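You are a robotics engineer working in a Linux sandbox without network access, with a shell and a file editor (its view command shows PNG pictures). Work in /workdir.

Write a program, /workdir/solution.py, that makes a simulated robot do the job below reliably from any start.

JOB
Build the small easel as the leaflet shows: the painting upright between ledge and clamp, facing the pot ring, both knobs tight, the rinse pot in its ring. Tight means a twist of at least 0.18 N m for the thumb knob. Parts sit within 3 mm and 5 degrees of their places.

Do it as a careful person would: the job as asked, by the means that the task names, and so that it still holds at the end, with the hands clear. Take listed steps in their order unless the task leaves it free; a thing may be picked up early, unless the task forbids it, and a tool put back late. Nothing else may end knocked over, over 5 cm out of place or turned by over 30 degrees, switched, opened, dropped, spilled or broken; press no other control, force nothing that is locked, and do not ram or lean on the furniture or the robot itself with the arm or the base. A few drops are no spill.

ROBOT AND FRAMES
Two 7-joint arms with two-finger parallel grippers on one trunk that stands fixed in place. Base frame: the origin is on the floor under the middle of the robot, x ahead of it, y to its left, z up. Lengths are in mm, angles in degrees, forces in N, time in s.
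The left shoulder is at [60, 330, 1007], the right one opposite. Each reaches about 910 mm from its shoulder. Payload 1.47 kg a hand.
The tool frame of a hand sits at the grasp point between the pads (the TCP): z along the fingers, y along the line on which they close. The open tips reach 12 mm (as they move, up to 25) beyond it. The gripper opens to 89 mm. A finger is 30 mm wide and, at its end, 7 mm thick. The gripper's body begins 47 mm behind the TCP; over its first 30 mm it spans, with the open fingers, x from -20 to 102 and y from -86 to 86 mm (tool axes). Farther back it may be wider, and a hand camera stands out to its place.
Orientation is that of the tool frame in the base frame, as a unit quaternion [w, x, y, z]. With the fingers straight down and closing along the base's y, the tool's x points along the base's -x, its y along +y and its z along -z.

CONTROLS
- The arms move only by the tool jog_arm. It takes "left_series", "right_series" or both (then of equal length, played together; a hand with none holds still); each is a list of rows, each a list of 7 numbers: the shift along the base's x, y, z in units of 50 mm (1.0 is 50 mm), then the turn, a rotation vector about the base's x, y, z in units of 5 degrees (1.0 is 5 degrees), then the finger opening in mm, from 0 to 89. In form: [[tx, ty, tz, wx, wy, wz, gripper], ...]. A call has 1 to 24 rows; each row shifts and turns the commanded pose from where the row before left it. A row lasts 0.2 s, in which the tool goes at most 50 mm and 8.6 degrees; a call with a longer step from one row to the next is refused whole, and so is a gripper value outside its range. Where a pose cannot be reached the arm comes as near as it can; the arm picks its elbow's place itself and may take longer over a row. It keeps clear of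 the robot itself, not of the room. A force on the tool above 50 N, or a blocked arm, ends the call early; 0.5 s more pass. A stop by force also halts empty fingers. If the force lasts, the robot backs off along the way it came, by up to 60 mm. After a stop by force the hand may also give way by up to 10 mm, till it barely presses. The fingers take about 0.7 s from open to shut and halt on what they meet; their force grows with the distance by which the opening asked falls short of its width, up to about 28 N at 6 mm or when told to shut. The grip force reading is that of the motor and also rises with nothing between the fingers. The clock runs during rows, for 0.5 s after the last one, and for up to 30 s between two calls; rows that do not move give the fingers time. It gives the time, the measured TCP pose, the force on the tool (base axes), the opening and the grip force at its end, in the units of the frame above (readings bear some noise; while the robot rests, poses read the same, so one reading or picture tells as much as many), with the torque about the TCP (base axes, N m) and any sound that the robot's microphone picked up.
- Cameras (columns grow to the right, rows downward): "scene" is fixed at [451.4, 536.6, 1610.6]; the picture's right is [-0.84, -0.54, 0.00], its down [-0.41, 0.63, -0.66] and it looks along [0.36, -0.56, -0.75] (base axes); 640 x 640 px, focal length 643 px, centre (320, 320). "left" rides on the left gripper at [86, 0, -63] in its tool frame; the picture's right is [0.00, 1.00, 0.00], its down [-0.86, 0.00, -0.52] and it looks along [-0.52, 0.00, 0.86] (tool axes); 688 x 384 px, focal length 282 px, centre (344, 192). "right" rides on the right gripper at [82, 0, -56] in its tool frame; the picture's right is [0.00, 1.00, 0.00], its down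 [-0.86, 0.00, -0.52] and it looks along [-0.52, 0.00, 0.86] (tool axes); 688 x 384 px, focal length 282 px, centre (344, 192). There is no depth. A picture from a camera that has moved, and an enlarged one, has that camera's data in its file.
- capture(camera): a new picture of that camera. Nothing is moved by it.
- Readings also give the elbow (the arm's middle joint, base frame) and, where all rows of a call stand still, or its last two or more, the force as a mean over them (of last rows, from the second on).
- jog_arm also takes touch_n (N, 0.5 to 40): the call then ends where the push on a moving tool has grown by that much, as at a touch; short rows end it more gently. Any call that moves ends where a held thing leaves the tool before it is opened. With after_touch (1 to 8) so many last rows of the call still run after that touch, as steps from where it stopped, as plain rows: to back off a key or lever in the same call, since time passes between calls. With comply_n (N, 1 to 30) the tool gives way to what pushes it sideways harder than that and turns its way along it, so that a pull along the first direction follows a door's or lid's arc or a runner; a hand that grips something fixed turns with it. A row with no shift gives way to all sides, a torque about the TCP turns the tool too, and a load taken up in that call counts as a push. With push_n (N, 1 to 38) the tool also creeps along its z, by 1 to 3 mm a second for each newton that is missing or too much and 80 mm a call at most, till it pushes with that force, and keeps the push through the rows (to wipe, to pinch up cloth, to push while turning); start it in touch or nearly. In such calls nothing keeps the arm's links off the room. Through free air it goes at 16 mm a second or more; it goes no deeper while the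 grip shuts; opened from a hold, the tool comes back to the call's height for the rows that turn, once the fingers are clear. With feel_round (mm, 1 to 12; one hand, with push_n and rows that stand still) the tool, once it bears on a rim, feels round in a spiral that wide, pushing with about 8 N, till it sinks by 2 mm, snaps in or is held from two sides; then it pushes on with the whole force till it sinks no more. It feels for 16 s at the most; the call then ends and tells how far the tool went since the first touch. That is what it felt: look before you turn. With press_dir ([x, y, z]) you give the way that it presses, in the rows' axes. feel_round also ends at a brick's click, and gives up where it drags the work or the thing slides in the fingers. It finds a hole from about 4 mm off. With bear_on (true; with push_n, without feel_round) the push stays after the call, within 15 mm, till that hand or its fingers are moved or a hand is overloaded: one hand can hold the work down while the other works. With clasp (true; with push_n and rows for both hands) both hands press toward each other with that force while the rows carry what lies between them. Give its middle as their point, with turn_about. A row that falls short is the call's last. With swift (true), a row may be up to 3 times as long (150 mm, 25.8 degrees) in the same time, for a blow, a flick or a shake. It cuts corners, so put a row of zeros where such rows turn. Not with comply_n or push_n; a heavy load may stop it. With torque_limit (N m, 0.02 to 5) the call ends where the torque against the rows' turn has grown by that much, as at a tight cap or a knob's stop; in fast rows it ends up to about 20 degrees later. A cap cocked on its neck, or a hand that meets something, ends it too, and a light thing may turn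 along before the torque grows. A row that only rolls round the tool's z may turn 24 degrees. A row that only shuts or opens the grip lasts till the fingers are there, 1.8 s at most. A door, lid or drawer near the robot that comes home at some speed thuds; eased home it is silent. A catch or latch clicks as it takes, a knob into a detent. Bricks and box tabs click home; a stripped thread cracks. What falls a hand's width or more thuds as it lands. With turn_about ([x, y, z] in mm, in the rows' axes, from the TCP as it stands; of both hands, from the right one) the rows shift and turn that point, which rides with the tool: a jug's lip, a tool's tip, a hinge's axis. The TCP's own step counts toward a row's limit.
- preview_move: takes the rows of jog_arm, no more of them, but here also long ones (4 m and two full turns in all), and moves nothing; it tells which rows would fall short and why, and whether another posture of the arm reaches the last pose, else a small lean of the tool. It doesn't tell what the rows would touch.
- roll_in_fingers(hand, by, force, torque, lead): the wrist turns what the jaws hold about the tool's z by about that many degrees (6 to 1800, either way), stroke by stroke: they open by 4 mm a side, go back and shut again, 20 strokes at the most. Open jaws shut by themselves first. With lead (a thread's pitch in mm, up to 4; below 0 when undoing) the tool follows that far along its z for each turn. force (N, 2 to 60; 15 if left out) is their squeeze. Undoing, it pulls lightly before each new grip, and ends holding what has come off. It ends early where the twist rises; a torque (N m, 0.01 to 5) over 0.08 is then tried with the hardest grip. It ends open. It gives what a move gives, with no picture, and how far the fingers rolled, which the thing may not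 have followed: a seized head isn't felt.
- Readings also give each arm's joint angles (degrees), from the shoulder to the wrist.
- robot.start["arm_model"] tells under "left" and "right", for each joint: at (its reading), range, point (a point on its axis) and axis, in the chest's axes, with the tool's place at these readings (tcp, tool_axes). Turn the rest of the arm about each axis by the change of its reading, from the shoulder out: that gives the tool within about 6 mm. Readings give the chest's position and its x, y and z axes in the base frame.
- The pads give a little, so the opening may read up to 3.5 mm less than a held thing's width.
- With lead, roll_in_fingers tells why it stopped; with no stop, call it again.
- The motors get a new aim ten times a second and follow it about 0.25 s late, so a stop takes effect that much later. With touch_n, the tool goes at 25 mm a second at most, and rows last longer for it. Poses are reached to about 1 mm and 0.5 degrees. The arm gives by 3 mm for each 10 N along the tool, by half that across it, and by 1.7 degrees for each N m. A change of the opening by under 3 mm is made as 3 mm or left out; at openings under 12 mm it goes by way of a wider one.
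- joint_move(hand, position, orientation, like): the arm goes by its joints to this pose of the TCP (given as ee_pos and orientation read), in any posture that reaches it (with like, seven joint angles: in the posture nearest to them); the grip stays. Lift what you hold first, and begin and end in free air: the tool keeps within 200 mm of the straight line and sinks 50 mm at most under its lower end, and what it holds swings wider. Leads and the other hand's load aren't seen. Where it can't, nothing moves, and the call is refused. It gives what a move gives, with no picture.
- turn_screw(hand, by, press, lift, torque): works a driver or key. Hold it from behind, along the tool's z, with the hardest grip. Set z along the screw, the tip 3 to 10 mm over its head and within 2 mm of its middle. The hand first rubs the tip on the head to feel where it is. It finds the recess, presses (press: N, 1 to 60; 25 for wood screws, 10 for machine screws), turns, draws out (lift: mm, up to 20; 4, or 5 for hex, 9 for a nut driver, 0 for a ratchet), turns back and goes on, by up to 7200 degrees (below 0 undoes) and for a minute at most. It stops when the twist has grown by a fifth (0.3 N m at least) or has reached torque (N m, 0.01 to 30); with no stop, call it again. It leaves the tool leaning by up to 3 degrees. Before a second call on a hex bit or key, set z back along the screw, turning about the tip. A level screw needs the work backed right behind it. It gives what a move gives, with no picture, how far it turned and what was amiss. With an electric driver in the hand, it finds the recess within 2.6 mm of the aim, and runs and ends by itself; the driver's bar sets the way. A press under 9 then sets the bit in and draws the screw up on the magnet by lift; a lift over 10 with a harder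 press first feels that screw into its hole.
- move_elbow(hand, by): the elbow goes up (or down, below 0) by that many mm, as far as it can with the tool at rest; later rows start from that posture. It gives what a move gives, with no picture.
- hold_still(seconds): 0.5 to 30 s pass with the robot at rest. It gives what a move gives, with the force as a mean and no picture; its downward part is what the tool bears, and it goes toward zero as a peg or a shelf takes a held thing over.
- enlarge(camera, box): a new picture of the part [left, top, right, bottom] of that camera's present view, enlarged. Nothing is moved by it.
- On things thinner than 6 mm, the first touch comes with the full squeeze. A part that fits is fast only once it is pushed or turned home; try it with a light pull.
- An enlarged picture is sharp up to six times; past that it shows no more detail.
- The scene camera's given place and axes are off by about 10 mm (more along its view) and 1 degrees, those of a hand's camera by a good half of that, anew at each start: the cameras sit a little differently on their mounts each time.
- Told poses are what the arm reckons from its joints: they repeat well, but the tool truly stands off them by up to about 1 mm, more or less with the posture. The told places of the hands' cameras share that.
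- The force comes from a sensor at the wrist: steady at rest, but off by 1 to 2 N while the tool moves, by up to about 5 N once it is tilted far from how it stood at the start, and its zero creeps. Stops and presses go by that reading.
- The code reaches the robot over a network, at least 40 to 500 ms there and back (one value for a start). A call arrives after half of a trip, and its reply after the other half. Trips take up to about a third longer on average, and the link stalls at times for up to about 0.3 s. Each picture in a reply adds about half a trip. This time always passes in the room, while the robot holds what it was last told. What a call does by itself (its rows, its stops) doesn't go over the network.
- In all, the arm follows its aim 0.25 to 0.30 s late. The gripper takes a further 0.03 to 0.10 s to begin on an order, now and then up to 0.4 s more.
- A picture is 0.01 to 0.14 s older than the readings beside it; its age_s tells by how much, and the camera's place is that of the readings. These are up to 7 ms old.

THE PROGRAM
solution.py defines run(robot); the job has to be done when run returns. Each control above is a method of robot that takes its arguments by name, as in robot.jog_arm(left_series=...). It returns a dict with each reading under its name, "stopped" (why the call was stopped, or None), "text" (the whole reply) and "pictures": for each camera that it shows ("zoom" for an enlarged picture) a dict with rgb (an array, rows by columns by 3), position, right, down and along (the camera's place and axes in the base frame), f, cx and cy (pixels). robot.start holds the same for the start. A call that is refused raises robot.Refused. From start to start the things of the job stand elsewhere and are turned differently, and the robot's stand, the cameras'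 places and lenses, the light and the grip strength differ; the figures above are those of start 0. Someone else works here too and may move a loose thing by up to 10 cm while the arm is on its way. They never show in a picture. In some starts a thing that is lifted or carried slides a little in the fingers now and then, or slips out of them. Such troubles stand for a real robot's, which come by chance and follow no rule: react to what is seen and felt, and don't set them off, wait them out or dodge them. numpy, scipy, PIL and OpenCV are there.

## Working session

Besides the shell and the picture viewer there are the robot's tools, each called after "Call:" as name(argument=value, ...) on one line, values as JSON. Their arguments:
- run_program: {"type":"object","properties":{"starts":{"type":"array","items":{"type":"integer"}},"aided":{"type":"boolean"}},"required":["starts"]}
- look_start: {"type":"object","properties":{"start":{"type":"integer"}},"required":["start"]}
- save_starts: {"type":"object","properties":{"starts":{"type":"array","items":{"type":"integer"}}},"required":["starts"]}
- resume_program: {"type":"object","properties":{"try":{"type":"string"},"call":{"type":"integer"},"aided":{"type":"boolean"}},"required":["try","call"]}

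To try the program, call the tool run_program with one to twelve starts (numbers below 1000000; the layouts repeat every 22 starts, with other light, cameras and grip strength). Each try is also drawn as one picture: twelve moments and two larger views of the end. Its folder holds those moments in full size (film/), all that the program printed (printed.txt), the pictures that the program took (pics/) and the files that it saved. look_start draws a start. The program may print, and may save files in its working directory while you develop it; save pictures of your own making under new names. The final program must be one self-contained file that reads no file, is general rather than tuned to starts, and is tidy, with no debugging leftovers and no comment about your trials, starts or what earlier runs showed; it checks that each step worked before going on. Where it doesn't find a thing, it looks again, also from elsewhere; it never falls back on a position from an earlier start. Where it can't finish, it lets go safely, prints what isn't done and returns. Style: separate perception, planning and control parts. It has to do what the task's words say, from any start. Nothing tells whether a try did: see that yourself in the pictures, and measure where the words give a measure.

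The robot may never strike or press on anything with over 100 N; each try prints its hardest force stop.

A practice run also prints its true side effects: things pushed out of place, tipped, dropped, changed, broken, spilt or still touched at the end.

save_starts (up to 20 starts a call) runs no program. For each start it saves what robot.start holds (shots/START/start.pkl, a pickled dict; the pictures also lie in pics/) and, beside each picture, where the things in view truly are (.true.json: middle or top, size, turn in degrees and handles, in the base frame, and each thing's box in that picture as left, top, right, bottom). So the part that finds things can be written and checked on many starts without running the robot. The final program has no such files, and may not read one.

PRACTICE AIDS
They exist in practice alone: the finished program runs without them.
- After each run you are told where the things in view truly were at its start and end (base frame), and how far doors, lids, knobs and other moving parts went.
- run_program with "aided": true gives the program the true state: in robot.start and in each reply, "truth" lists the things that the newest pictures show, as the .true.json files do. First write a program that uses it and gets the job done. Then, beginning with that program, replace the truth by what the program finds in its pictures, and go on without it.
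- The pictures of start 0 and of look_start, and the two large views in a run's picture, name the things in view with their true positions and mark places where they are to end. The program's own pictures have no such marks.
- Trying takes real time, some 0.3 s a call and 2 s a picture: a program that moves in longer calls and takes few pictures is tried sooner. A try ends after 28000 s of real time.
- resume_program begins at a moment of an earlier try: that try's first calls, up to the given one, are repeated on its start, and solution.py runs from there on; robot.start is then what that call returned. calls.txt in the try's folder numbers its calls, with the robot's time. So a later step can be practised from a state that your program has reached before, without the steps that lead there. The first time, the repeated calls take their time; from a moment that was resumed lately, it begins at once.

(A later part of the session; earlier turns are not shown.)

View /tmp/a.png

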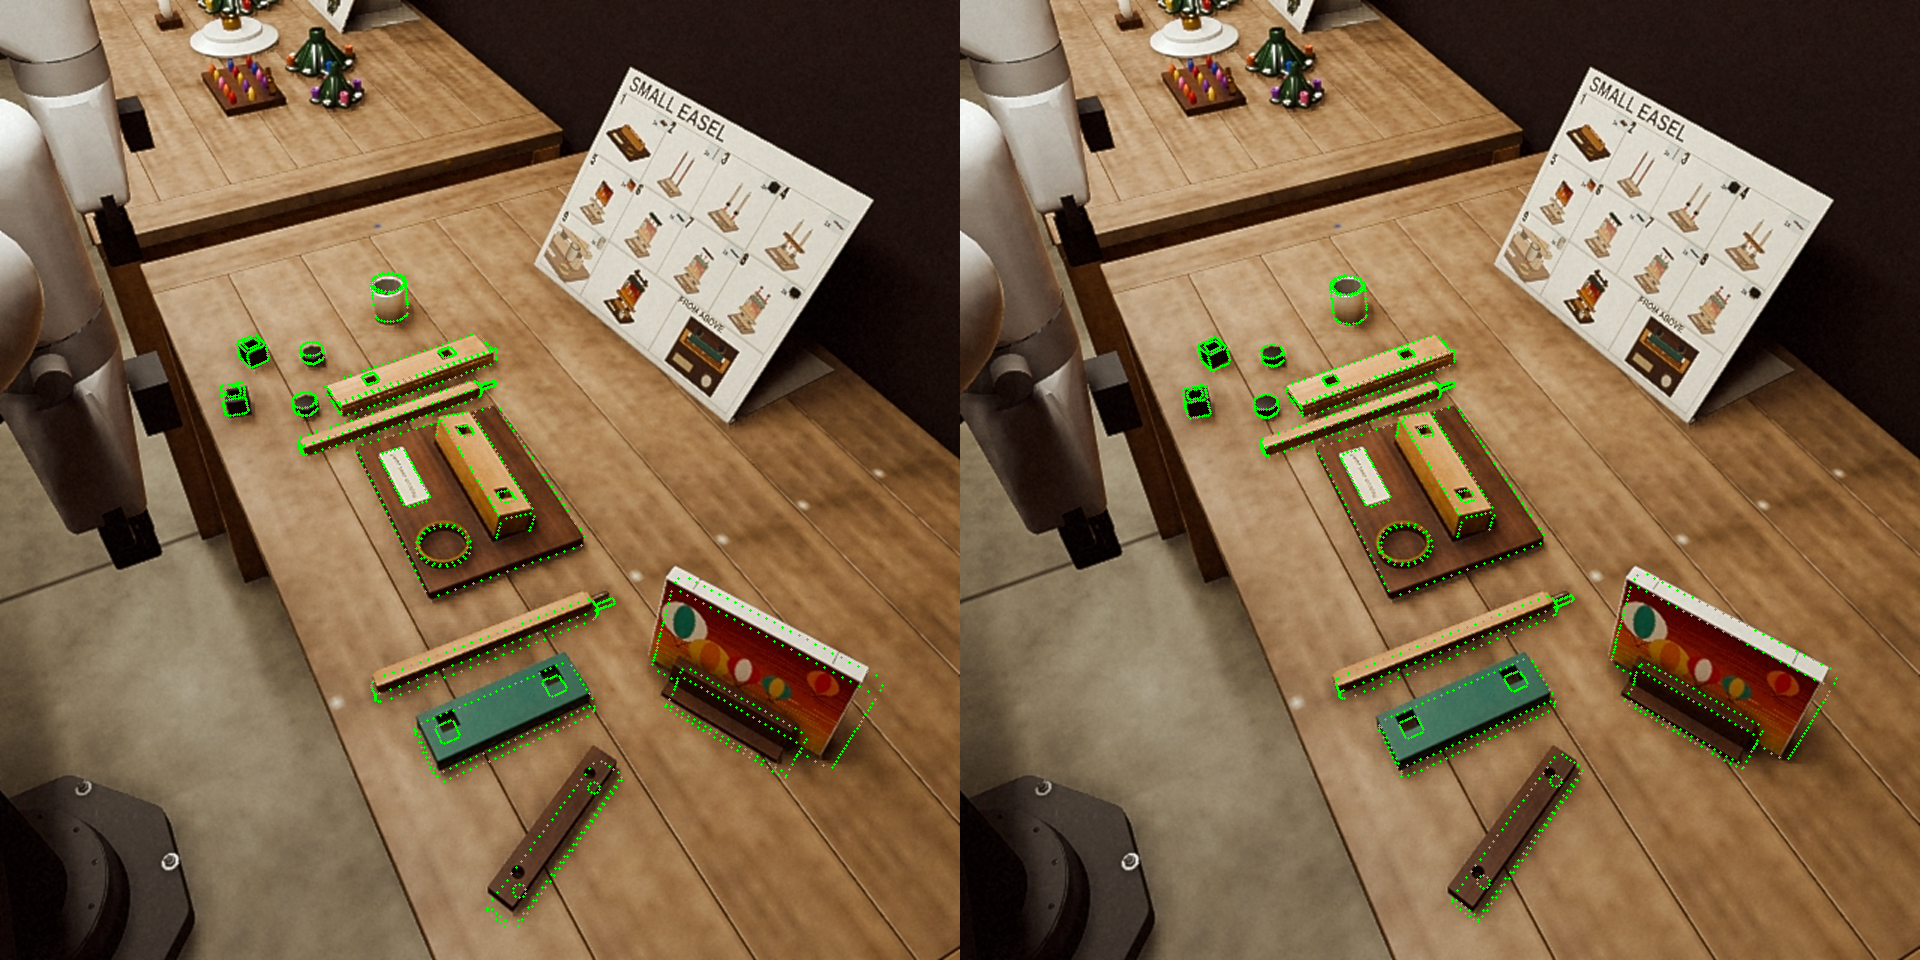

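```bash
cd /workdir/dev; wc -l src/*; cat src/30_perception.py
```

```text
   162 src/00_head.py
   316 src/10_parts.py
   173 src/20_robot.py
    63 src/25_world.py
   235 src/30_perception.py
   252 src/32_search.py
   397 src/40_planning.py
   183 src/45_ways.py
   132 src/50_control.py
   320 src/60_eyes.py
   411 src/70_job.py
  2644 total
# ======================================================================================
# Perception: part models are matched to the edges and colours in the pictures
# ======================================================================================
class Freedom:
    """An unknown small shift and turn, with the size that each of its six parts may have."""

    def __init__(self, *sizes):
        self.sizes, self.x = np.maximum(sizes, 1e-3), np.zeros(6)


class Posed:
    """A pose that rides on freedoms; each acts in the axes of the frame given with it."""

    def __init__(self, T, *links):
        self.first, self.links = T, list(links)

    @property
    def T(self):
        T = self.first
        for freedom, F in self.links:
            T = F @ twist(freedom.x) @ inv(F) @ T
        return T


class Model(Posed):
    """A thing whose pose is being fitted."""

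    def __init__(self, thing, *links):
        super().__init__(thing.T, *links)
        self.thing, self.shape = thing, thing.shape


def on_table(thing, shift_size, turn_size):
    """A model that may slide and turn on the table."""
    return Model(thing, (Freedom(shift_size, shift_size, .3, .2, .2, turn_size), pose(thing.middle)))


def camera_pose(picture):
    u, _, vt = np.linalg.svd(np.array([picture["right"], picture["down"], picture["along"]]).T)
    return pose(picture["position"], u @ vt)


class View(Posed):
    """A picture, its camera's pose, and what of the robot was in the way."""

    def __init__(self, picture, camera, world):
        super().__init__(None)
        self.camera, self.told = camera, camera_pose(picture)
        self.arm = world.arms.get(camera)
        self.readings = self.arm.told[0] if self.arm else None
        self.settle(world)
        self.rgb = np.asarray(picture["rgb"])
        self.size = np.array(self.rgb.shape[1::-1])
        self.f, self.centre = picture["f"], np.array([picture["cx"], picture["cy"]]) - .5
        self.image = cv2.GaussianBlur(np.sqrt(self.rgb.astype(np.float32) + 8), (0, 0), .8)
        self.boxes, self.balls = world.robot_screens(camera)
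        self.table_colour = world.table_colours.get(camera)
        self.depth = max(self.told[2, 3] - TABLE_Z, 200)    # of what is looked at
        self.maps = {}

    def settle(self, world):
        """Sets the view where the present calibration puts its camera."""
        drift = self.arm.drift(self.readings) if self.arm else np.eye(4)
        self.first, self.links = drift @ self.told @ world.lens_errors[self.camera], []

    def project(self, points):
        """Pixels of points in the base frame, and their depths."""
        T = self.T
        local = (points - T[:3, 3]) @ T[:3, :3]
        depth = np.maximum(local[..., 2], 1.)
        return local[..., :2] / depth[..., None] * self.f + self.centre, depth

    def shows(self, points, border=3):
        pixels, depth = self.project(points)
        return (depth > 20) & ((pixels > border) & (pixels < self.size - 1 - border)).all(-1)

    def read(self, maps, layer, pixels):
        """What a layer of maps, which may be coarser than the picture, holds at the pixels."""
        rows, columns = maps.shape[1:3]
        u = ((pixels[..., 0] + .5) * (columns / self.size[0])).astype(int)
        v = ((pixels[..., 1] + .5) * (rows / self.size[1])).astype(int)
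        return maps[layer, np.clip(v, 0, rows - 1), np.clip(u, 0, columns - 1)]

    def measure_table(self):
        """The table's colour in this picture, or None if it shows too little of it."""
        points = np.mgrid[500:900:8, -550:450:8, TABLE_Z:TABLE_Z + 1].reshape(3, -1).T
        points = points[self.shows(points)]
        points = points[~hidden(points, self.T[:3, 3], self.boxes, self.balls)]
        if len(points) < 900:
            return None
        colours = self.read(self.rgb[None], 0, self.project(points)[0])
        level = colours.sum(1)
        return np.median(colours[level > np.percentile(level, 25)], 0)

    def tints(self):
        smooth = cv2.GaussianBlur(self.rgb.astype(np.float32), (0, 0), 1.2)
        ratio = np.log(smooth / np.float32(self.table_colour) + .06) - .06
        return ratio @ np.array([[1 / 3, 1, 0], [1 / 3, -1, -1], [1 / 3, 0, 1]], np.float32)

    def paint_maps(self):
        """For each paint, how well (0 to 255) each pixel goes with it."""
        if "paint" not in self.maps:
            tints = self.tints()
            misfit = np.array([(((tints - mean) / spread) ** 2).sum(-1)
                               for mean, spread in PAINTS.values()], np.float32)
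            likely = (1 + misfit / 6) ** -3
            likely /= likely[:-2].max(0) + .01      # linen and brass rule no other paint out
            self.maps["paint"] = (255 * np.minimum(likely, 1)).round().astype(np.uint8)
        return self.maps["paint"]

    def edge_maps(self, slack):
        """For eight directions, how strong (0 to 255) an edge lies within `slack` of each pixel."""
        if "edges" not in self.maps:
            gx, gy = (cv2.Sobel(self.image, cv2.CV_32F, k, 1 - k, scale=1 / 8) for k in (1, 0))
            xx, xy, yy = (gx * gx).sum(-1), (gx * gy).sum(-1), (gy * gy).sum(-1)
            strength = np.clip((np.sqrt(xx + yy) - .06) / .25, 0, 1)
            across = np.arctan2(2 * xy, xx - yy)
            self.maps["edges"] = [(255 * strength * np.maximum(0, -np.cos(across - k * np.pi / 4)) ** 2)
                                  .astype(np.uint8) for k in range(8)]
        slack = min((1, 2, 3, 5, 8, 13), key=lambda size: abs(size - slack))
        if slack not in self.maps:
            disc = cv2.getStructuringElement(cv2.MORPH_ELLIPSE, (slack // 2 * 2 + 1,) * 2)
            soft = [cv2.GaussianBlur(cv2.dilate(m, disc), (0, 0), slack / 2) for m in self.maps["edges"]]
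            self.maps[slack] = np.array([cv2.resize(m, tuple(self.size // (1 + (slack > 2)))) for m in soft])
        return self.maps[slack]

    def is_free(self, pixels):
        """Which pixels lie in the picture and are not taken up by the robot."""
        if "free" not in self.maps:
            v, u = np.mgrid[2:self.size[1]:4, 2:self.size[0]:4]
            rays = np.c_[(np.c_[u.ravel(), v.ravel()] - self.centre) / self.f, np.ones(u.size)]
            T = self.T
            far = T[:3, 3] + unit(rays) @ T[:3, :3].T * self.depth
            free = ~hidden(far, T[:3, 3], self.boxes, self.balls).reshape(u.shape)
            free = cv2.erode(free.astype(np.uint8), np.ones((3, 3), np.uint8))
            free = cv2.resize(free, tuple(self.size), interpolation=cv2.INTER_NEAREST) > 0
            self.maps["free"] = np.pad(free[2:-2, 2:-2], 2)[None]
        return self.read(self.maps["free"], 0, pixels)


def outline(edges, T, eye):
    """Edge samples for poses (..., 4, 4): their points and tangents, and which face the eye."""
    R = np.swapaxes(T[..., :3, :3], -1, -2)
    to_eye = unit(((eye - T[..., None, :3, 3]) @ T[..., :3, :3]) - edges[:, :3])
    facing = np.maximum((edges[:, 6:9] * to_eye).sum(-1), (edges[:, 9:12] * to_eye).sum(-1)) > .12
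    points = edges[:, :3] + edges[:, 12:] * unit(to_eye[..., (1, 0, 2)] * [-1, 1, 0])
    return points @ R + T[..., None, :3, 3], edges[:, 3:6] @ R, facing | (edges[:, 12] != 0)


def solids_of(shape, T):
    return [(T @ B, half) for B, half in shape.solids]


def in_sight(view, shape, T, screens):
    """Which edge samples of a shape at the pose T the view shows."""
    eye = view.T[:3, 3]
    points, _, seen = outline(shape.edges, T, eye)
    seen &= view.shows(points)
    seen[seen] = ~hidden(points[seen], eye, view.boxes + screens + solids_of(shape, T), view.balls)
    return seen


def find_edges(view, points, tangents, reach):
    """Looks across each sample for an edge within `reach` mm.

    Gives the direction looked in, how many pixels off the edge lies, and how clear it is.
    """
    pixels, depth = view.project(points)
    along = unit(view.project(points + tangents)[0] - pixels)
    across = along[:, ::-1] * [-1, 1]
    span = np.clip(reach * view.f / depth, 2, 40)[:, None]
    steps = np.arange(-int(span.max()) - 2, int(span.max()) + 2.1, .5)
    profile = 0
    for k in (-2, 0, 2):
        at = pixels[:, None] + across[:, None] * steps[:, None] + k * along[:, None]
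        profile += cv2.remap(view.image, at.astype(np.float32), None, cv2.INTER_LINEAR,
                             borderMode=cv2.BORDER_REPLICATE) / 3
    slope, steps = norm(profile[:, 2:] - profile[:, :-2], axis=2), steps[1:-1]
    inner = slope[:, 1:-1]
    peaks = (inner >= slope[:, :-2]) & (inner > slope[:, 2:]) & (np.abs(steps[1:-1]) <= span)
    merit = peaks * np.minimum(inner, 1.2) * np.exp(-.85 * (steps[1:-1] / span) ** 2)
    k, row = merit.argmax(1) + 1, np.arange(len(points))
    a, b, c = slope[row, k - 1], slope[row, k], slope[row, k + 1]
    off = steps[k] + np.clip(.25 * (a - c) / np.minimum(a - 2 * b + c, -1e-6), -.5, .5)
    return across, off, np.clip((b - .12) / .3, 0, 1) * (merit.max(1) > 0)


def fit(views, models, screens=(), reaches=(4, 2.5, 1.5, 1, .8)):
    """Adjusts the freedoms of views and models till the models' edges lie on the pictures' edges.

    Each model gets `seen`, the number of its samples in sight, and `support`, the share of them
    that have an edge; each freedom gets `doubt`, what is left of its sizes.
    """
    freedoms = list({id(f): f for item in [*views, *models] for f, _ in item.links}.values())
    column = {id(f): slice(6 * k, 6 * k + 6) for k, f in enumerate(freedoms)}
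    stiffness = np.concatenate([f.sizes for f in freedoms]) ** -2.
    for reach in reaches:
        poses, rows = [model.T for model in models], []
        for model, T in zip(models, poses):
            others = list(screens) + [b for m, P in zip(models, poses) if m is not model
                                      for b in solids_of(m.shape, P)]
            model.seen = model.support = 0
            for view in views:
                seen, C = in_sight(view, model.shape, T, others), view.T
                if not seen.any():
                    continue
                points, tangents, _ = outline(model.shape.edges[seen], T, C[:3, 3])
                across, off, clear = find_edges(view, points, tangents, reach)
                pixels, depth = view.project(points)
                pull = np.c_[across, -(across * (pixels - view.centre)).sum(1) / view.f] @ C[:3, :3].T
                scale = depth / view.f      # mm to a pixel
                J = np.zeros((len(points), len(stiffness)))
                for sign, links in ((1, model.links), (-1, view.links)):
                    for freedom, F in links:
                        lever = np.radians(np.cross(points - F[:3, 3], pull))
                        J[:, column[id(freedom)]] += sign * np.c_[pull @ F[:3, :3], lever @ F[:3, :3]]
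                noise = np.hypot(.25, .4 * scale)
                rows.append(np.c_[J, off * scale, clear, noise])
                model.seen += len(points)
                model.support += (clear * (np.abs(off * scale) < 2.2 * noise)).sum()
            model.support /= max(model.seen, 1)
        if not rows:
            rows = [np.ones((1, len(stiffness) + 3)) * np.r_[0 * stiffness, 0, 0, 1]]
        rows = np.concatenate(rows)
        J, (off, clear, noise) = rows[:, :-3], rows[:, -3:].T
        x, step = np.concatenate([f.x for f in freedoms]), np.zeros(len(stiffness))
        for _ in range(6):
            width = np.maximum(noise, reach / 4)
            weight = clear / (1 + ((off - J @ step) / width) ** 2) / (6 * noise ** 2)
            information = J.T @ (J * weight[:, None]) + np.diag(stiffness)
            step = np.linalg.solve(information, J.T @ (weight * off) - stiffness * x)
        doubt = np.sqrt(np.diag(np.linalg.inv(information)))
        for freedom in freedoms:
            freedom.x = freedom.x + step[column[id(freedom)]]
            freedom.doubt = doubt[column[id(freedom)]]
```

```bash
cd /workdir/dev; cat src/32_search.py
```

```text
def some(rows, most):
    picks = np.linspace(0, len(rows) - 1, min(most, len(rows))).round().astype(int)
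    return rows[picks] if isinstance(rows, np.ndarray) else [rows[k] for k in picks]


def paint_match(views, shape, poses, most=40):
    """For poses (n, 4, 4), how well the colours of the shape's lit faces agree with the pictures."""
    skin = shape.skin
    lit = ((skin[:, 3:6] @ poses[0, 2, :3] > .4)
           | np.isin(skin[:, 6], [list(PAINTS).index(paint) for paint in UPRIGHT_PAINTS]))
    skin, R = some(skin[lit], most), poses[:, :3, :3].transpose(0, 2, 1)
    points, normals = skin[:, :3] @ R + poses[:, None, :3, 3], skin[:, 3:6] @ R
    total, count = np.full(len(poses), .3), np.ones(len(poses))
    for view in views if len(skin) else []:
        pixels = view.project(points)[0]
        seen = view.is_free(pixels) & (((view.T[:3, 3] - points) * normals).sum(-1) > 0)
        total += (view.read(view.paint_maps(), skin[:, 6].astype(int), pixels) * seen).sum(1) / 255
        count += seen.sum(1)
    return total / count


def edge_match(views, samples, poses, slack):
    """For poses (n, 4, 4), how well each view's edge samples lie on edges, to `slack` mm."""
    total, count = np.zeros(len(poses)), np.zeros(len(poses))
    for view, edges in zip(views, samples):
        if len(edges):
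            points, tangents, facing = outline(edges, poses, view.T[:3, 3])
            pixels, depth = view.project(points)
            along = view.project(points + tangents)[0] - pixels
            layer = np.round(np.arctan2(along[..., 1], along[..., 0]) * 8 / np.pi).astype(int) % 8
            seen = facing & view.is_free(pixels)
            maps = view.edge_maps(slack * view.f / np.median(depth[:, 0]))
            total += (view.read(maps, layer, pixels) * seen).sum(1) / 255
            count += seen.sum(1)
    return total / (count + .08 * max(map(len, samples)) + 1)


def jittered(poses, axes, pivot, sizes, n, chance):
    """Each pose and n - 1 others near it, shifted along the axes and turned about its pivot."""
    x = chance.normal(size=(len(poses), n, 6)) * sizes
    x[:, 0] = 0
    x, poses = x.reshape(-1, 6), np.repeat(poses, n, 0)
    spot = poses[:, :3, :3] @ pivot + poses[:, :3, 3] + x[:, :3] @ axes.T
    spin = Rotation.from_rotvec(np.radians(x[:, 3:]) @ axes.T).as_matrix()
    poses[:, :3, :3] = spin @ poses[:, :3, :3]
    poses[:, :3, 3] = spot - poses[:, :3, :3] @ pivot
    return poses


def best_apart(poses, scores, pivot, most, distance):
    """The numbers of the best poses that are not alike."""
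    order = np.argsort(-scores)[:40 * most]
    marks = np.c_[poses[order, :3, :3] @ pivot + poses[order, :3, 3],
                  poses[order, :3, :3].reshape(-1, 9) * 25]
    kept, left = [], np.ones(len(order), bool)
    while left.any() and len(kept) < most:
        k = left.argmax()
        kept.append(order[k])
        left &= norm(marks - marks[k], axis=1) > distance
    return kept


def climb(score, poses, axes, pivot, sizes, slack, tries):
    """Improves each of the poses by ever smaller chance steps; gives them with their scores."""
    chance = np.random.default_rng(1)
    for share in (1, .65, .4, .25, .15):
        near = jittered(poses, axes, pivot, np.multiply(sizes, share), tries, chance)
        scores = score(near, max(slack * share, .8)).reshape(len(poses), tries)
        poses = near[scores.argmax(1) + tries * np.arange(len(poses))]
    return poses, scores.max(1)


def candidates(views, shape, rest, spots, boxes, most):
    """The likeliest poses, best first, of a shape that rests on a spot and beside the boxes."""
    period = 360 / (sum(S[2, 2] > 0 for S in shape.same) if abs(rest[2, 2]) > .99 else 1)
    step = np.clip(900 / shape.radius, 7.5, 22.5)
    upward = shape.edges[(shape.edges[:, 6:9] + shape.edges[:, 9:12]) @ rest[2, :3] > -1.5]

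    def score(poses, slack, n=90):
        edges = edge_match(views, [some(upward, n)] * len(views), poses, slack)
        return edges * (.15 + paint_match(views, shape, poses, n // 3))

    kept, scores = [], []
    for yaw in np.arange(0, period - 1, step):
        poses = moved(turn(Z, yaw) @ rest, spots)
        poses = poses[np.argsort(-paint_match(views, shape, poses, 9))[:max(len(spots) // 5, 300)]]
        room = box_distances(carried(poses, some(shape.balls, 7))[..., :3], boxes).min((1, 2))
        kept.append(poses[room > -2])
        scores.append(score(kept[-1], 7, 44) if len(kept[-1]) else [])
    poses, scores = np.concatenate(kept), np.concatenate(scores)
    if not len(poses):
        return poses
    poses = poses[best_apart(poses, scores, shape.middle, 10 * most, 14)]
    poses, scores = climb(score, poses, np.eye(3), shape.middle, (5, 5, 0, 0, 0, step / 2), 5, 14)
    return poses[best_apart(poses, scores, shape.middle, most, 12)]


Find = namedtuple("Find", "weight quality share thing")
USUAL_WAY, ANY_WAY = slice(1), slice(None)      # which of a part's ways of lying are tried
FOUND = .45     # the least quality, of 1, of a part that counts as seen


def judge(views, model, screens, trust=.7):
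    """Fits a model and tells how well it then agrees with the views, and how much they show of it.

    `trust` is what its edges count for where its colours are wrong, as they are in a shadow.
    """
    fit(views, [model], screens, (3, 2, 1.2))
    paint = paint_match(views, model.shape, model.T[None])[0]
    quality = model.support * min(1, trust + .85 * paint) * model.seen / (model.seen + 8)
    share = model.seen / len(model.shape.edges)
    return Find((quality - .3) * share, quality, share, Thing(model.thing.kind, model.T))


def finds(views, kind, spots, known, rests=USUAL_WAY, most=4, shape=None, trust=.3):
    """Where a part may rest on the spots, beside the known things; best first."""
    shape, found = shape or SHAPES[kind], []
    boxes = [box((0, 0, 0), (1, 1, 1))] + [b for thing in known for b in thing.boxes()]
    screens = [b for thing in known for b in solids_of(thing.shape, thing.T)]
    for k, rest in list(enumerate(shape.rests))[rests]:
        level = spots + Z * STAND_FOOT * (kind == "painting" and k == 0)
        for T in candidates(views, shape, rest, level, boxes, most):
            find = judge(views, on_table(Thing(kind, T, shape), 4, 4), screens, trust)
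            if not any(overlap(find.thing, other) for other in known):
                found.append(find._replace(weight=find.weight - .04 * bool(k) * find.share))
    return sorted(found, key=lambda find: -find.weight)


def grid(lo, hi, step=9., height=TABLE_Z):
    return np.mgrid[lo[0]:hi[0]:step, lo[1]:hi[1]:step, height:height + 1].reshape(3, -1).T


def onto_plates(spots, things):
    """The spots on the table, with those under a flat thing raised onto it."""
    spots = spots.copy()
    for B, half in (thing.boxes()[0] for thing in things if thing.kind in ("base", "ledge", "clamp")):
        top = B[2, 3] + np.abs(B[2, :3]) @ half
        if top < TABLE_Z + 25:
            spots[box_distances(spots + Z * 10, [(B, half)])[:, 0] < 0, 2] = top
    return spots


def overlap(a, b):
    """Whether two things would take up the same room."""
    return min(clearance(carried(a.T, a.shape.balls), b.boxes()),
               clearance(carried(b.T, b.shape.balls), a.boxes())) < -4


def search(views, kinds, spots, known, rests=USUAL_WAY):
    """Finds parts of these kinds (a kind is named once for each) that lie beside the known things."""
    wanted, found = list(kinds), []
    while wanted:
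        best = [find for kind in dict.fromkeys(wanted)
                for find in finds(views, kind, spots, known + found, rests)[:1]
                if find.quality > FOUND and find.share > .8]
        if not best:
            break
        for find in sorted(best, key=lambda find: -find.weight):
            if not any(overlap(find.thing, other) for other in found):
                wanted.remove(find.thing.kind)
                found.append(find.thing)
    return found


def faces_wrong_way(views, painting, screens):
    """Whether the views show the painting's strong colours on its back, and its bare side in front."""
    votes = 0
    for view in views:
        eye = view.T[:3, 3]
        side = np.sign(apply(inv(painting.T), eye)[1])
        points = apply(painting.T, [(x, side * 8.5, z) for x in range(-78, 79, 6) for z in range(42, 121, 6)])
        seen = (view.shows(points) & (unit(eye - points) @ painting.T[:3, 1] * side > .15)
                & ~hidden(points, eye, view.boxes + screens, view.balls))
        if seen.sum() > 30:
            colours = view.read(view.rgb[None], 0, view.project(points[seen])[0])
            red, _, blue = (colours / view.table_colour + .03).T
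            votes += side * seen.sum() * np.clip(np.median(np.log(red / blue)) - 1.1, -1, 1)
    return votes > 0


def find_table_edge(views):
    """How far ahead the table begins, where that is farthest."""
    x, y = np.mgrid[380:620:3., -400:201:20.]
    points = np.stack([x, y, np.full(x.shape, TABLE_Z)], -1)
    total, count = np.zeros(x.shape), np.full(x.shape, .1)
    for view in views:
        pixels = view.project(points)[0]
        seen = view.is_free(pixels)
        total += view.read(view.paint_maps(), list(PAINTS).index("table"), pixels) * seen / 255
        count += seen
    wood = (total / count).mean(1)
    return x[8 + np.argmax([wood[k:k + 8].mean() - wood[k - 8:k].mean() for k in range(8, len(x) - 8)]), 0]


def fit_robot(world, views, models, reaches, offsets=None):
    """Fits the models together with how each camera sits on its mount and how far each joint is off.

    `offsets` are first guesses of how far off each view is, as moves in the base frame.
    """
    lenses = {camera: Freedom(10, 10, 20, 1.2, 1.2, 1.2) for camera in world.lens_errors}
    joints = {hand: [Freedom(0, 0, 0, 0, 0, .12) for _ in range(7)] for hand in HANDS}
    for camera, lens in lenses.items():
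        lens.x = step_between(np.eye(4), world.lens_errors[camera])
    for hand, arm in world.arms.items():
        for joint, error in zip(joints[hand], arm.joint_errors):
            joint.x[5] = error
    for view, offset in zip(views, offsets or [np.eye(4)] * len(views)):
        wobble = Freedom(*np.repeat((.3, .03) if view.arm else (.06, .006), 3))
        wobble.x = step_between(np.eye(4), inv(view.T) @ offset @ view.T)
        view.links = [(lenses[view.camera], view.told), (wobble, view.T)]
        view.first = view.told
        if view.arm:
            _, points, frames = view.arm.forward(view.readings)
            hinges = map(frame, points, frames[:, :, 0], view.arm.joint_axes(frames))
            view.links += list(zip(joints[view.camera], hinges))[::-1]
    fit(views, models, reaches=reaches)
    world.lens_errors = {camera: twist(lens.x) for camera, lens in lenses.items()}
    for hand, arm in world.arms.items():
        arm.lens_error = world.lens_errors[hand]
        arm.joint_errors = np.array([joint.x[5] for joint in joints[hand]])
        arm.stand_at(*arm.told)
    for view in views:
        view.settle(world)
    for model in models:
        model.thing.T = model.T


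def base_in(view):
    """The base as one view alone shows it, or None."""
    base = finds([view], "base", grid((540, -330), (900, 160), 12), [], most=2)[0].thing
    model = Model(base, (Freedom(20, 20, 20, 2, 2, 2), pose(base.middle)))
    fit([view], [model], reaches=(8, 6, 4, 3, 2, 1.5, 1))
    view.maps.clear()
    return Thing("base", model.T) if model.support > .62 and model.seen > 120 else None


def calibrate(world, views):
    """Finds the base, and from it how the cameras and joints sit; None if the views do not agree on it."""
    found = [(view, base_in(view)) for view in views]
    found = [(view, base) for view, base in found if base]
    if any(sum(view.camera == hand for view, _ in found) < 2 for hand in HANDS):
        return None
    middles = np.array([base.middle for _, base in found])
    typical = found[norm(middles - np.median(middles, 0), axis=1).argmin()][1].T
    base = Thing("base", flat(typical))
    found = [(view, own) for view, own in found if apart(own.T, base.T)[1] < 8]
    model = on_table(base, 20, 4)
    fit_robot(world, [view for view, _ in found], [model], (1.5, 1.5, 1, 1),
              [base.T @ inv(own.T) for _, own in found])
    return base if model.support > .6 else None
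```

```bash
cd /workdir/dev; cat src/60_eyes.py
```

```text
# ======================================================================================
# Looking: takes the pictures and keeps the world's things where they show them
# ======================================================================================
TABLE_AREA = (490, -640), (1000, 480)
# How far the parts that do not keep to their seats may shift and turn, in their own axes.
PLAY = dict(mast=(0, 0, 0, .3, .3, 1), painting=(2.5, 1.5, 0, 1.5, 0, 1), clamp=(.7, .7, .2, 5, 0, 1))


class Eyes:
    """Knows from where to look, and what to make of the views."""

    def __init__(self, control):
        self.control, self.world, self.planner = control, control.world, control.planner
        self.first_pictures = control.robot.start["pictures"]
        self.used = {hand: [] for hand in HANDS}    # camera poses that were looked from
        self.base_lost = False

    def whole(self, camera, picture=None):
        picture = picture or self.control.call("capture", camera=camera)["pictures"][camera]
        view = View(picture, camera, self.world)
        colour = view.measure_table()
        if colour is not None:
            view.table_colour = self.world.table_colours[camera] = colour
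        return view

    def close_up(self, camera, point, size):
        """An enlarged view round a point, about `size` mm high."""
        picture, arm = self.first_pictures[camera], self.world.arms.get(camera)
        C = arm.T @ arm.lens if arm else camera_pose(picture) @ self.world.lens_errors[camera]
        local, full = apply(inv(C), point), np.array(np.shape(picture["rgb"])[1::-1])
        share = size * picture["f"] / max(local[2], 1) / full[1]
        if share > .9:
            return self.whole(camera)
        half = full / 2 * max(share, 1 / 6)
        middle = np.clip(local[:2] / local[2] * picture["f"] + full / 2, half, full - half)
        corners = np.r_[middle - half, middle + half].round().astype(int).tolist()
        reply = self.control.call("enlarge", camera=camera, box=corners)
        return View(reply["pictures"]["zoom"], camera, self.world)

    def move_to_see(self, hand, points, distances, elevations, without=()):
        """Brings a hand's camera where it sees the points from a new side; tells whether it could."""
        arm, target = self.world.arms[hand], points.mean(0)
        boxes, balls = self.world.solids(without), self.world.arms[OTHER[hand]].balls()
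        steepness = np.sin(np.radians(np.median(elevations)))

        def worth(C):
            novelty = min([apart(C, E)[1] + apart(C, E)[0] / 8 for E in self.used[hand][-4:]] + [60])
            return (novelty / 20 - 4 * abs(unit(C[:3, 3] - target)[2] - steepness)
                    - 4 * hidden(points, C[:3, 3], boxes, balls).mean())
        q = self.planner.lookout(arm, target, worth, distances, balls + [0, 0, 0, 20], elevations)
        if q is None or not self.control.travel(arm, q):
            return False
        self.used[hand].append(arm.T @ arm.lens)
        return True

    def look_down(self, hand, spot, distances):
        """Views of a spot on the table: one, or none."""
        points = grid(np.subtract(spot, 60), np.add(spot, 61), 30, TABLE_Z + 10)
        return [self.whole(hand)] if self.move_to_see(hand, points, distances, (45, 60, 75)) else []

    def look_about(self, point):
        """Views of the table under a point, from both hands and from the scene camera."""
        spot = np.clip(point[:2], np.add(TABLE_AREA[0], 60), (820, 330))
        views = [view for hand in HANDS for view in self.look_down(hand, spot, (330, 420, 520))]
        return views + [self.close_up("scene", np.r_[spot, TABLE_Z], 500)]

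    def look_at(self, things, poses):
        """Views of parts on the easel that may have any of the poses."""
        points = np.vstack([apply(T, some(thing.shape.balls[:, :3], 8)) for thing, T in zip(things, poses)])
        middle, span = points.mean(0), max(norm(np.ptp(points, axis=0)) * 1.2, 160)
        views = [self.close_up(hand, middle, span) for hand in HANDS
                 if self.move_to_see(hand, points, (320, 390), (20, 35, 50), things)]
        return views + [self.close_up("scene", middle, span + 200)]

    def look_round(self):
        """Views of the table's middle and views of its two halves."""
        middle, halves, scene = [], [], self.whole("scene")
        spots = dict(left=[(680, 230), (620, 180)], right=[(740, -400), (660, -380)])
        halves += self.look_down("right", spots["right"][0], (380, 440))
        for hand, spot in (("left", spots["left"][0]), ("right", spots["right"][1])):
            for distance in (300, 370, 330):
                middle += self.look_down(hand, (690, -100), (distance,))
            halves += self.look_down(hand, spot, (380, 440))
        halves += self.look_down("left", spots["left"][1], (380, 440))
        return middle, [scene] + halves

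    def survey(self):
        """Finds how the cameras sit and where everything lies."""
        world = self.world
        at_start = [self.whole(camera, picture) for camera, picture in self.first_pictures.items()]
        for arm in world.arms.values():
            self.control.grip(arm, 15)
        for _ in range(3):
            middle, views = self.look_round()
            base = calibrate(world, [view for view in middle + views[:1] if view.table_colour is not None])
            if base:
                break
        else:
            raise Trouble("the base is not to be seen")
        every = at_start + views + middle
        for view in every:
            view.settle(world)
        world.things, base.place = [base], 0
        world.table_edge = find_table_edge([view for view in every if view.table_colour is not None])
        views += middle[::3]
        world.things += search(views, ["leaflet"], grid((780, -100), (1200, 400), 16), world.things)
        self.add_missing(views, grid(*TABLE_AREA))
        parts = [thing for thing in world.things if thing.kind not in ("leaflet", "stand")]
        fit_robot(world, every, [on_table(thing, 3, 3) for thing in parts], (4, 3, 2, 1.5, 1, 1))
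        self.find_missing()
        world.unseen = []

    def add_missing(self, views, spots, rests=USUAL_WAY):
        """Searches the views for the parts that are not yet found."""
        spots = onto_plates(spots, self.world.things)
        for kinds in self.world.missing():
            for thing in search(views, kinds, spots, self.world.things, rests):
                self.world.things.append(thing)
                if thing.kind == "painting":
                    self.find_front(thing, views)
                    if not self.world.all("stand"):
                        self.world.things.append(Thing("stand", thing.T @ shift(z=-STAND_FOOT)))

    def find_missing(self, near=None):
        """Looks again, from new sides, for the parts that are not found: first near a given point."""
        if near is not None and self.world.missing():
            spots = grid(np.maximum(near[:2] - 200, TABLE_AREA[0]), np.maximum(near[:2], TABLE_AREA[0]) + 200)
            self.add_missing(self.look_about(near), spots, ANY_WAY)
        for x in (620, 780):
            if self.world.missing():
                views = []
                for hand, y in (("left", 260), ("right", -420), ("left", 20), ("right", -200)):
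                    views += self.look_down(hand, (x, y), (380, 460))
                views.append(self.whole("scene"))
                self.add_missing(views, grid(*TABLE_AREA), ANY_WAY)

    def relocate(self, thing, views, radius):
        """Sets a standing thing to its best match within the radius; tells whether there is one."""
        along = self.world.going_with(thing)
        known = [] if thing.kind == "base" else self.world.standing(without=along)
        built = thing.kind == "base" and len(along) > 1
        whole = as_one(thing, along, [view.T[:3, 3] for view in views]) if built else thing
        middle, k = whole.middle, whole.shape.rest_like(thing.T)
        spots = onto_plates(grid(middle - radius, middle + radius + 1, 6 if radius < 60 else 9), known)
        options = [judge(views, on_table(whole, 4, 4), self.world.solids(without=along))]
        options += finds(views, thing.kind, spots, known, slice(k, k + 1), 3, whole.shape, .7 if built else .3)
        best = max(options, key=lambda find: find.weight + .03 * (find is options[0]))
        if best.quality < FOUND:
            return False
        T = min((best.thing.T @ S for S in thing.shape.same), key=lambda T: apart(T, thing.T)[1])
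        if thing.shape.round:
            T = frame(T[:3, 3], thing.T[:3, 1], T[:3, 2])
        change = T @ inv(thing.T)
        for other in along:
            other.T = change @ other.T
        if thing.kind == "painting":
            self.find_front(thing, views)
        return True

    def find_base(self, views):
        """Follows the base to where the views show it; if they do not, it counts as lost."""
        self.base_lost = not any(self.relocate(self.world.one("base"), views, radius)
                                 for radius in (30, 130, 260))
        if self.base_lost:
            raise Trouble("the base is not where it was")

    def refresh(self, views, without=()):
        """Checks that the things in view still stand where they did, and follows those that do not."""
        for thing in self.world.standing(without):
            if thing.kind == "base" or not (thing.mounted or thing.kind in ("stand", "leaflet")):
                find = judge(views, on_table(thing, 3, 3), self.world.solids(without=[thing]))
                if find.share > .35 and find.quality < .3:
                    self.relocate(thing, views, 130)

    def before_pick(self, arm, thing):
        """Finds exactly where the part under a hand lies."""
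        views = [self.whole(arm.name), self.whole("scene")]
        self.refresh(views, without=[thing])
        if thing.kind == "base":
            self.find_base(views)
        elif not (self.relocate(thing, views, 30) or self.relocate(thing, views, 130)):
            self.world.things.remove(thing)
            raise Trouble(f"the {thing.kind} is not where it was")
        if thing.kind == "mast":
            self.find_stud(thing, views[:1])

    def find_front(self, painting, views):
        """Turns the belief about the painting round if the views show its picture on the other side."""
        if faces_wrong_way(views, painting, self.world.solids(without=[painting])):
            painting.T = painting.T @ turn(Z, 180)

    def find_stud(self, mast, views):
        """Turns the belief about a mast round if the views show the stud at its other end."""
        views = views + [self.close_up("scene", apply(mast.T, Z * z), 120) for z in (0, MAST_WOOD)]
        shares = []
        for T in (mast.T, mast.T @ END_FOR_END):
            model = Model(Thing("mast", T), (Freedom(.7, .7, 1, 0, 0, 0), T))
            model.shape = STUD
            fit(views, [model], self.world.solids(), (1.5, 1))
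            shares.append((model.support * model.seen + .4 * 15) / (model.seen + 15))
        if shares[1] > shares[0] + .12:
            mast.T = mast.T @ END_FOR_END

    def between_fingers(self, arm, thing):
        """Whether a part is still there now that the hand has come down on it."""
        model = on_table(thing, 2, 2)
        fit([self.whole(arm.name)], [model], self.world.solids(without=[thing]), (2, 1.2))
        return model.support > .3 or model.seen < 15

    def views_of(self, point, size, arm):
        """Views of a point by the easel: from the working arm, the other arm and the scene camera."""
        base = self.world.one("base")
        span = norm(point - base.middle) + 260
        return [self.whole(arm.name), self.close_up(OTHER[arm.name], point, size),
                self.close_up("scene", (point + base.middle) / 2, span)]

    def easel_models(self):
        """Models of the mounted parts; they slide together, lean together, and each has its play."""
        base = self.world.one("base")
        slide = Freedom(3, 3, .8, .1, .1, 1), pose(base.middle)
        lean = Freedom(0, 0, 0, .3, .3, .5), base.T @ MAST_FRAME
        models = [Model(base, slide)]
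        for thing in self.world.things:
            if thing.mounted and thing is not base:
                pivot = Z * 17 if thing.kind == "mast" else thing.shape.middle
                play = Freedom(*PLAY.get(thing.kind, (.9, .9, .5, 1, 1, 1.5))), thing.T @ pose(pivot)
                on_masts = thing.kind not in ("pot", "spacer", "ledge")
                models.append(Model(thing, play, *[lean] * on_masts, slide))
        return models

    def fit_easel(self, views, extra=()):
        """Fits the easel, and further models, to the views; gives the models with the base first."""
        screens = self.world.solids(without=[thing for thing in self.world.things if thing.mounted]
                                    + [model.thing for model in extra])
        for _ in range(2):
            for view in views[1:]:
                view.links = [(Freedom(.6, .6, .6, .06, .06, .06), view.first)]
            base, *parts = self.easel_models()
            fit(views, [base, *parts, *extra], screens)
            for model in parts:
                if model.thing.kind not in PLAY:
                    del model.links[0]
            if base.support > .45 or base.seen < 40:
                return [base, *parts, *extra]
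            self.find_base(views)
        raise Trouble("the easel is not seen well")

    def after_slide(self, thing, shape, views, F, sizes):
        """The pose that best suits a part which may have slid and turned about the frame F."""
        screens = self.world.solids(without=[thing])
        samples = [some(shape.edges[in_sight(view, shape, thing.T, screens)], 160) for view in views]
        poses, scores = climb(lambda poses, slack: edge_match(views, samples, poses, slack),
                              np.repeat(thing.T[None], 8, 0), F[:3, :3], apply(inv(thing.T), F[:3, 3]),
                              sizes, 5, 40)
        return poses[scores.argmax()]

    def before_placing(self, arm, point):
        """Finds exactly how a hand holds its part, and how the easel stands; tells whether it is seen."""
        thing = arm.held
        shape = SQUEEZED_PAINTING if thing.kind == "painting" else thing.shape
        views = self.views_of(point, 170 if shape.radius < 60 or thing.kind == "mast" else 260, arm)
        small = shape.radius < 30       # such a part shows little of itself between the fingers
        swivel = .3 if small else 3
        fits = []
        slid = self.after_slide(thing, shape, views, arm.T @ shift(z=15), (7, 0, 7, 0, 0 if small else 9, 0))
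        for T in (thing.T, slid):
            model = Model(thing, (Freedom(3, .4, 3, min(swivel, .6), swivel, .6), arm.T))
            model.first, model.shape = T, shape
            fits.append(self.fit_easel(views, [model]))
        models = fits[1] if fits[1][-1].support > fits[0][-1].support + .03 else fits[0]
        for model in models[:-1]:
            model.thing.T = model.T
        if models[-1].support < (.25 if small else FOUND) and models[-1].seen > 25:
            return False
        thing.T = models[-1].T
        if thing.kind == "mast":
            self.find_stud(thing, views[:2])
        if thing.kind == "painting":
            self.find_front(thing, views)
        arm.in_hand = inv(arm.T) @ thing.T
        return True

    def examine(self, views, things):
        """Finds how the easel stands; gives those of the things that are in view and yet not seen."""
        for thing in things:
            if thing.kind == "painting":
                thing.T = self.after_slide(thing, thing.shape, views, thing.T, (4, 0, 0, 0, 0, 0))
        models = self.fit_easel(views)
        for model in models:
            model.thing.T = model.T
        return [model.thing for model in models
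                if model.thing in things and model.support < .35 and model.seen > 40]

    def after_placing(self, arm, thing):
        """Finds how a part that a hand has just left sits; tells whether it is seen there."""
        views = self.views_of(thing.middle, max(120, 2.4 * thing.shape.radius), arm)
        return not self.examine(views, [thing])

    def inspect(self, things):
        """Takes a good look at mounted parts; gives those that are not in their places."""
        return self.examine(self.look_at(things, [thing.T for thing in things]), things)

    def find_on_easel(self, kind, number):
        """Looks for a lost part in its seat, or caught on the way down to it."""
        seat = seat_for(self.world, kind, number)
        thing, screens = Thing(kind, seat.T), self.world.solids()
        poses = moved(seat.T, np.outer(np.arange(0, norm(seat.way[-1]) - 8, 4), seat.up))
        views = self.look_at([thing] * 2, poses[[0, -1]])
        options = []
        for T, tip in itertools.product(poses, (0, -4, 4, -8, 8) if kind in BRIDGES else (0,)):
            play = Freedom(1.5, 1.5, 2, 4, 4, 2), pose(apply(T, thing.shape.middle))
            options.append(judge(views, Model(Thing(kind, T @ turn(Y, tip)), play), screens))
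        best = max(options, key=lambda find: find.quality)
        if best.quality > .55:
            thing.place = number
            if norm(best.thing.middle - thing.middle) > 5:
                thing.T = best.thing.T
            self.world.things.append(thing)
```

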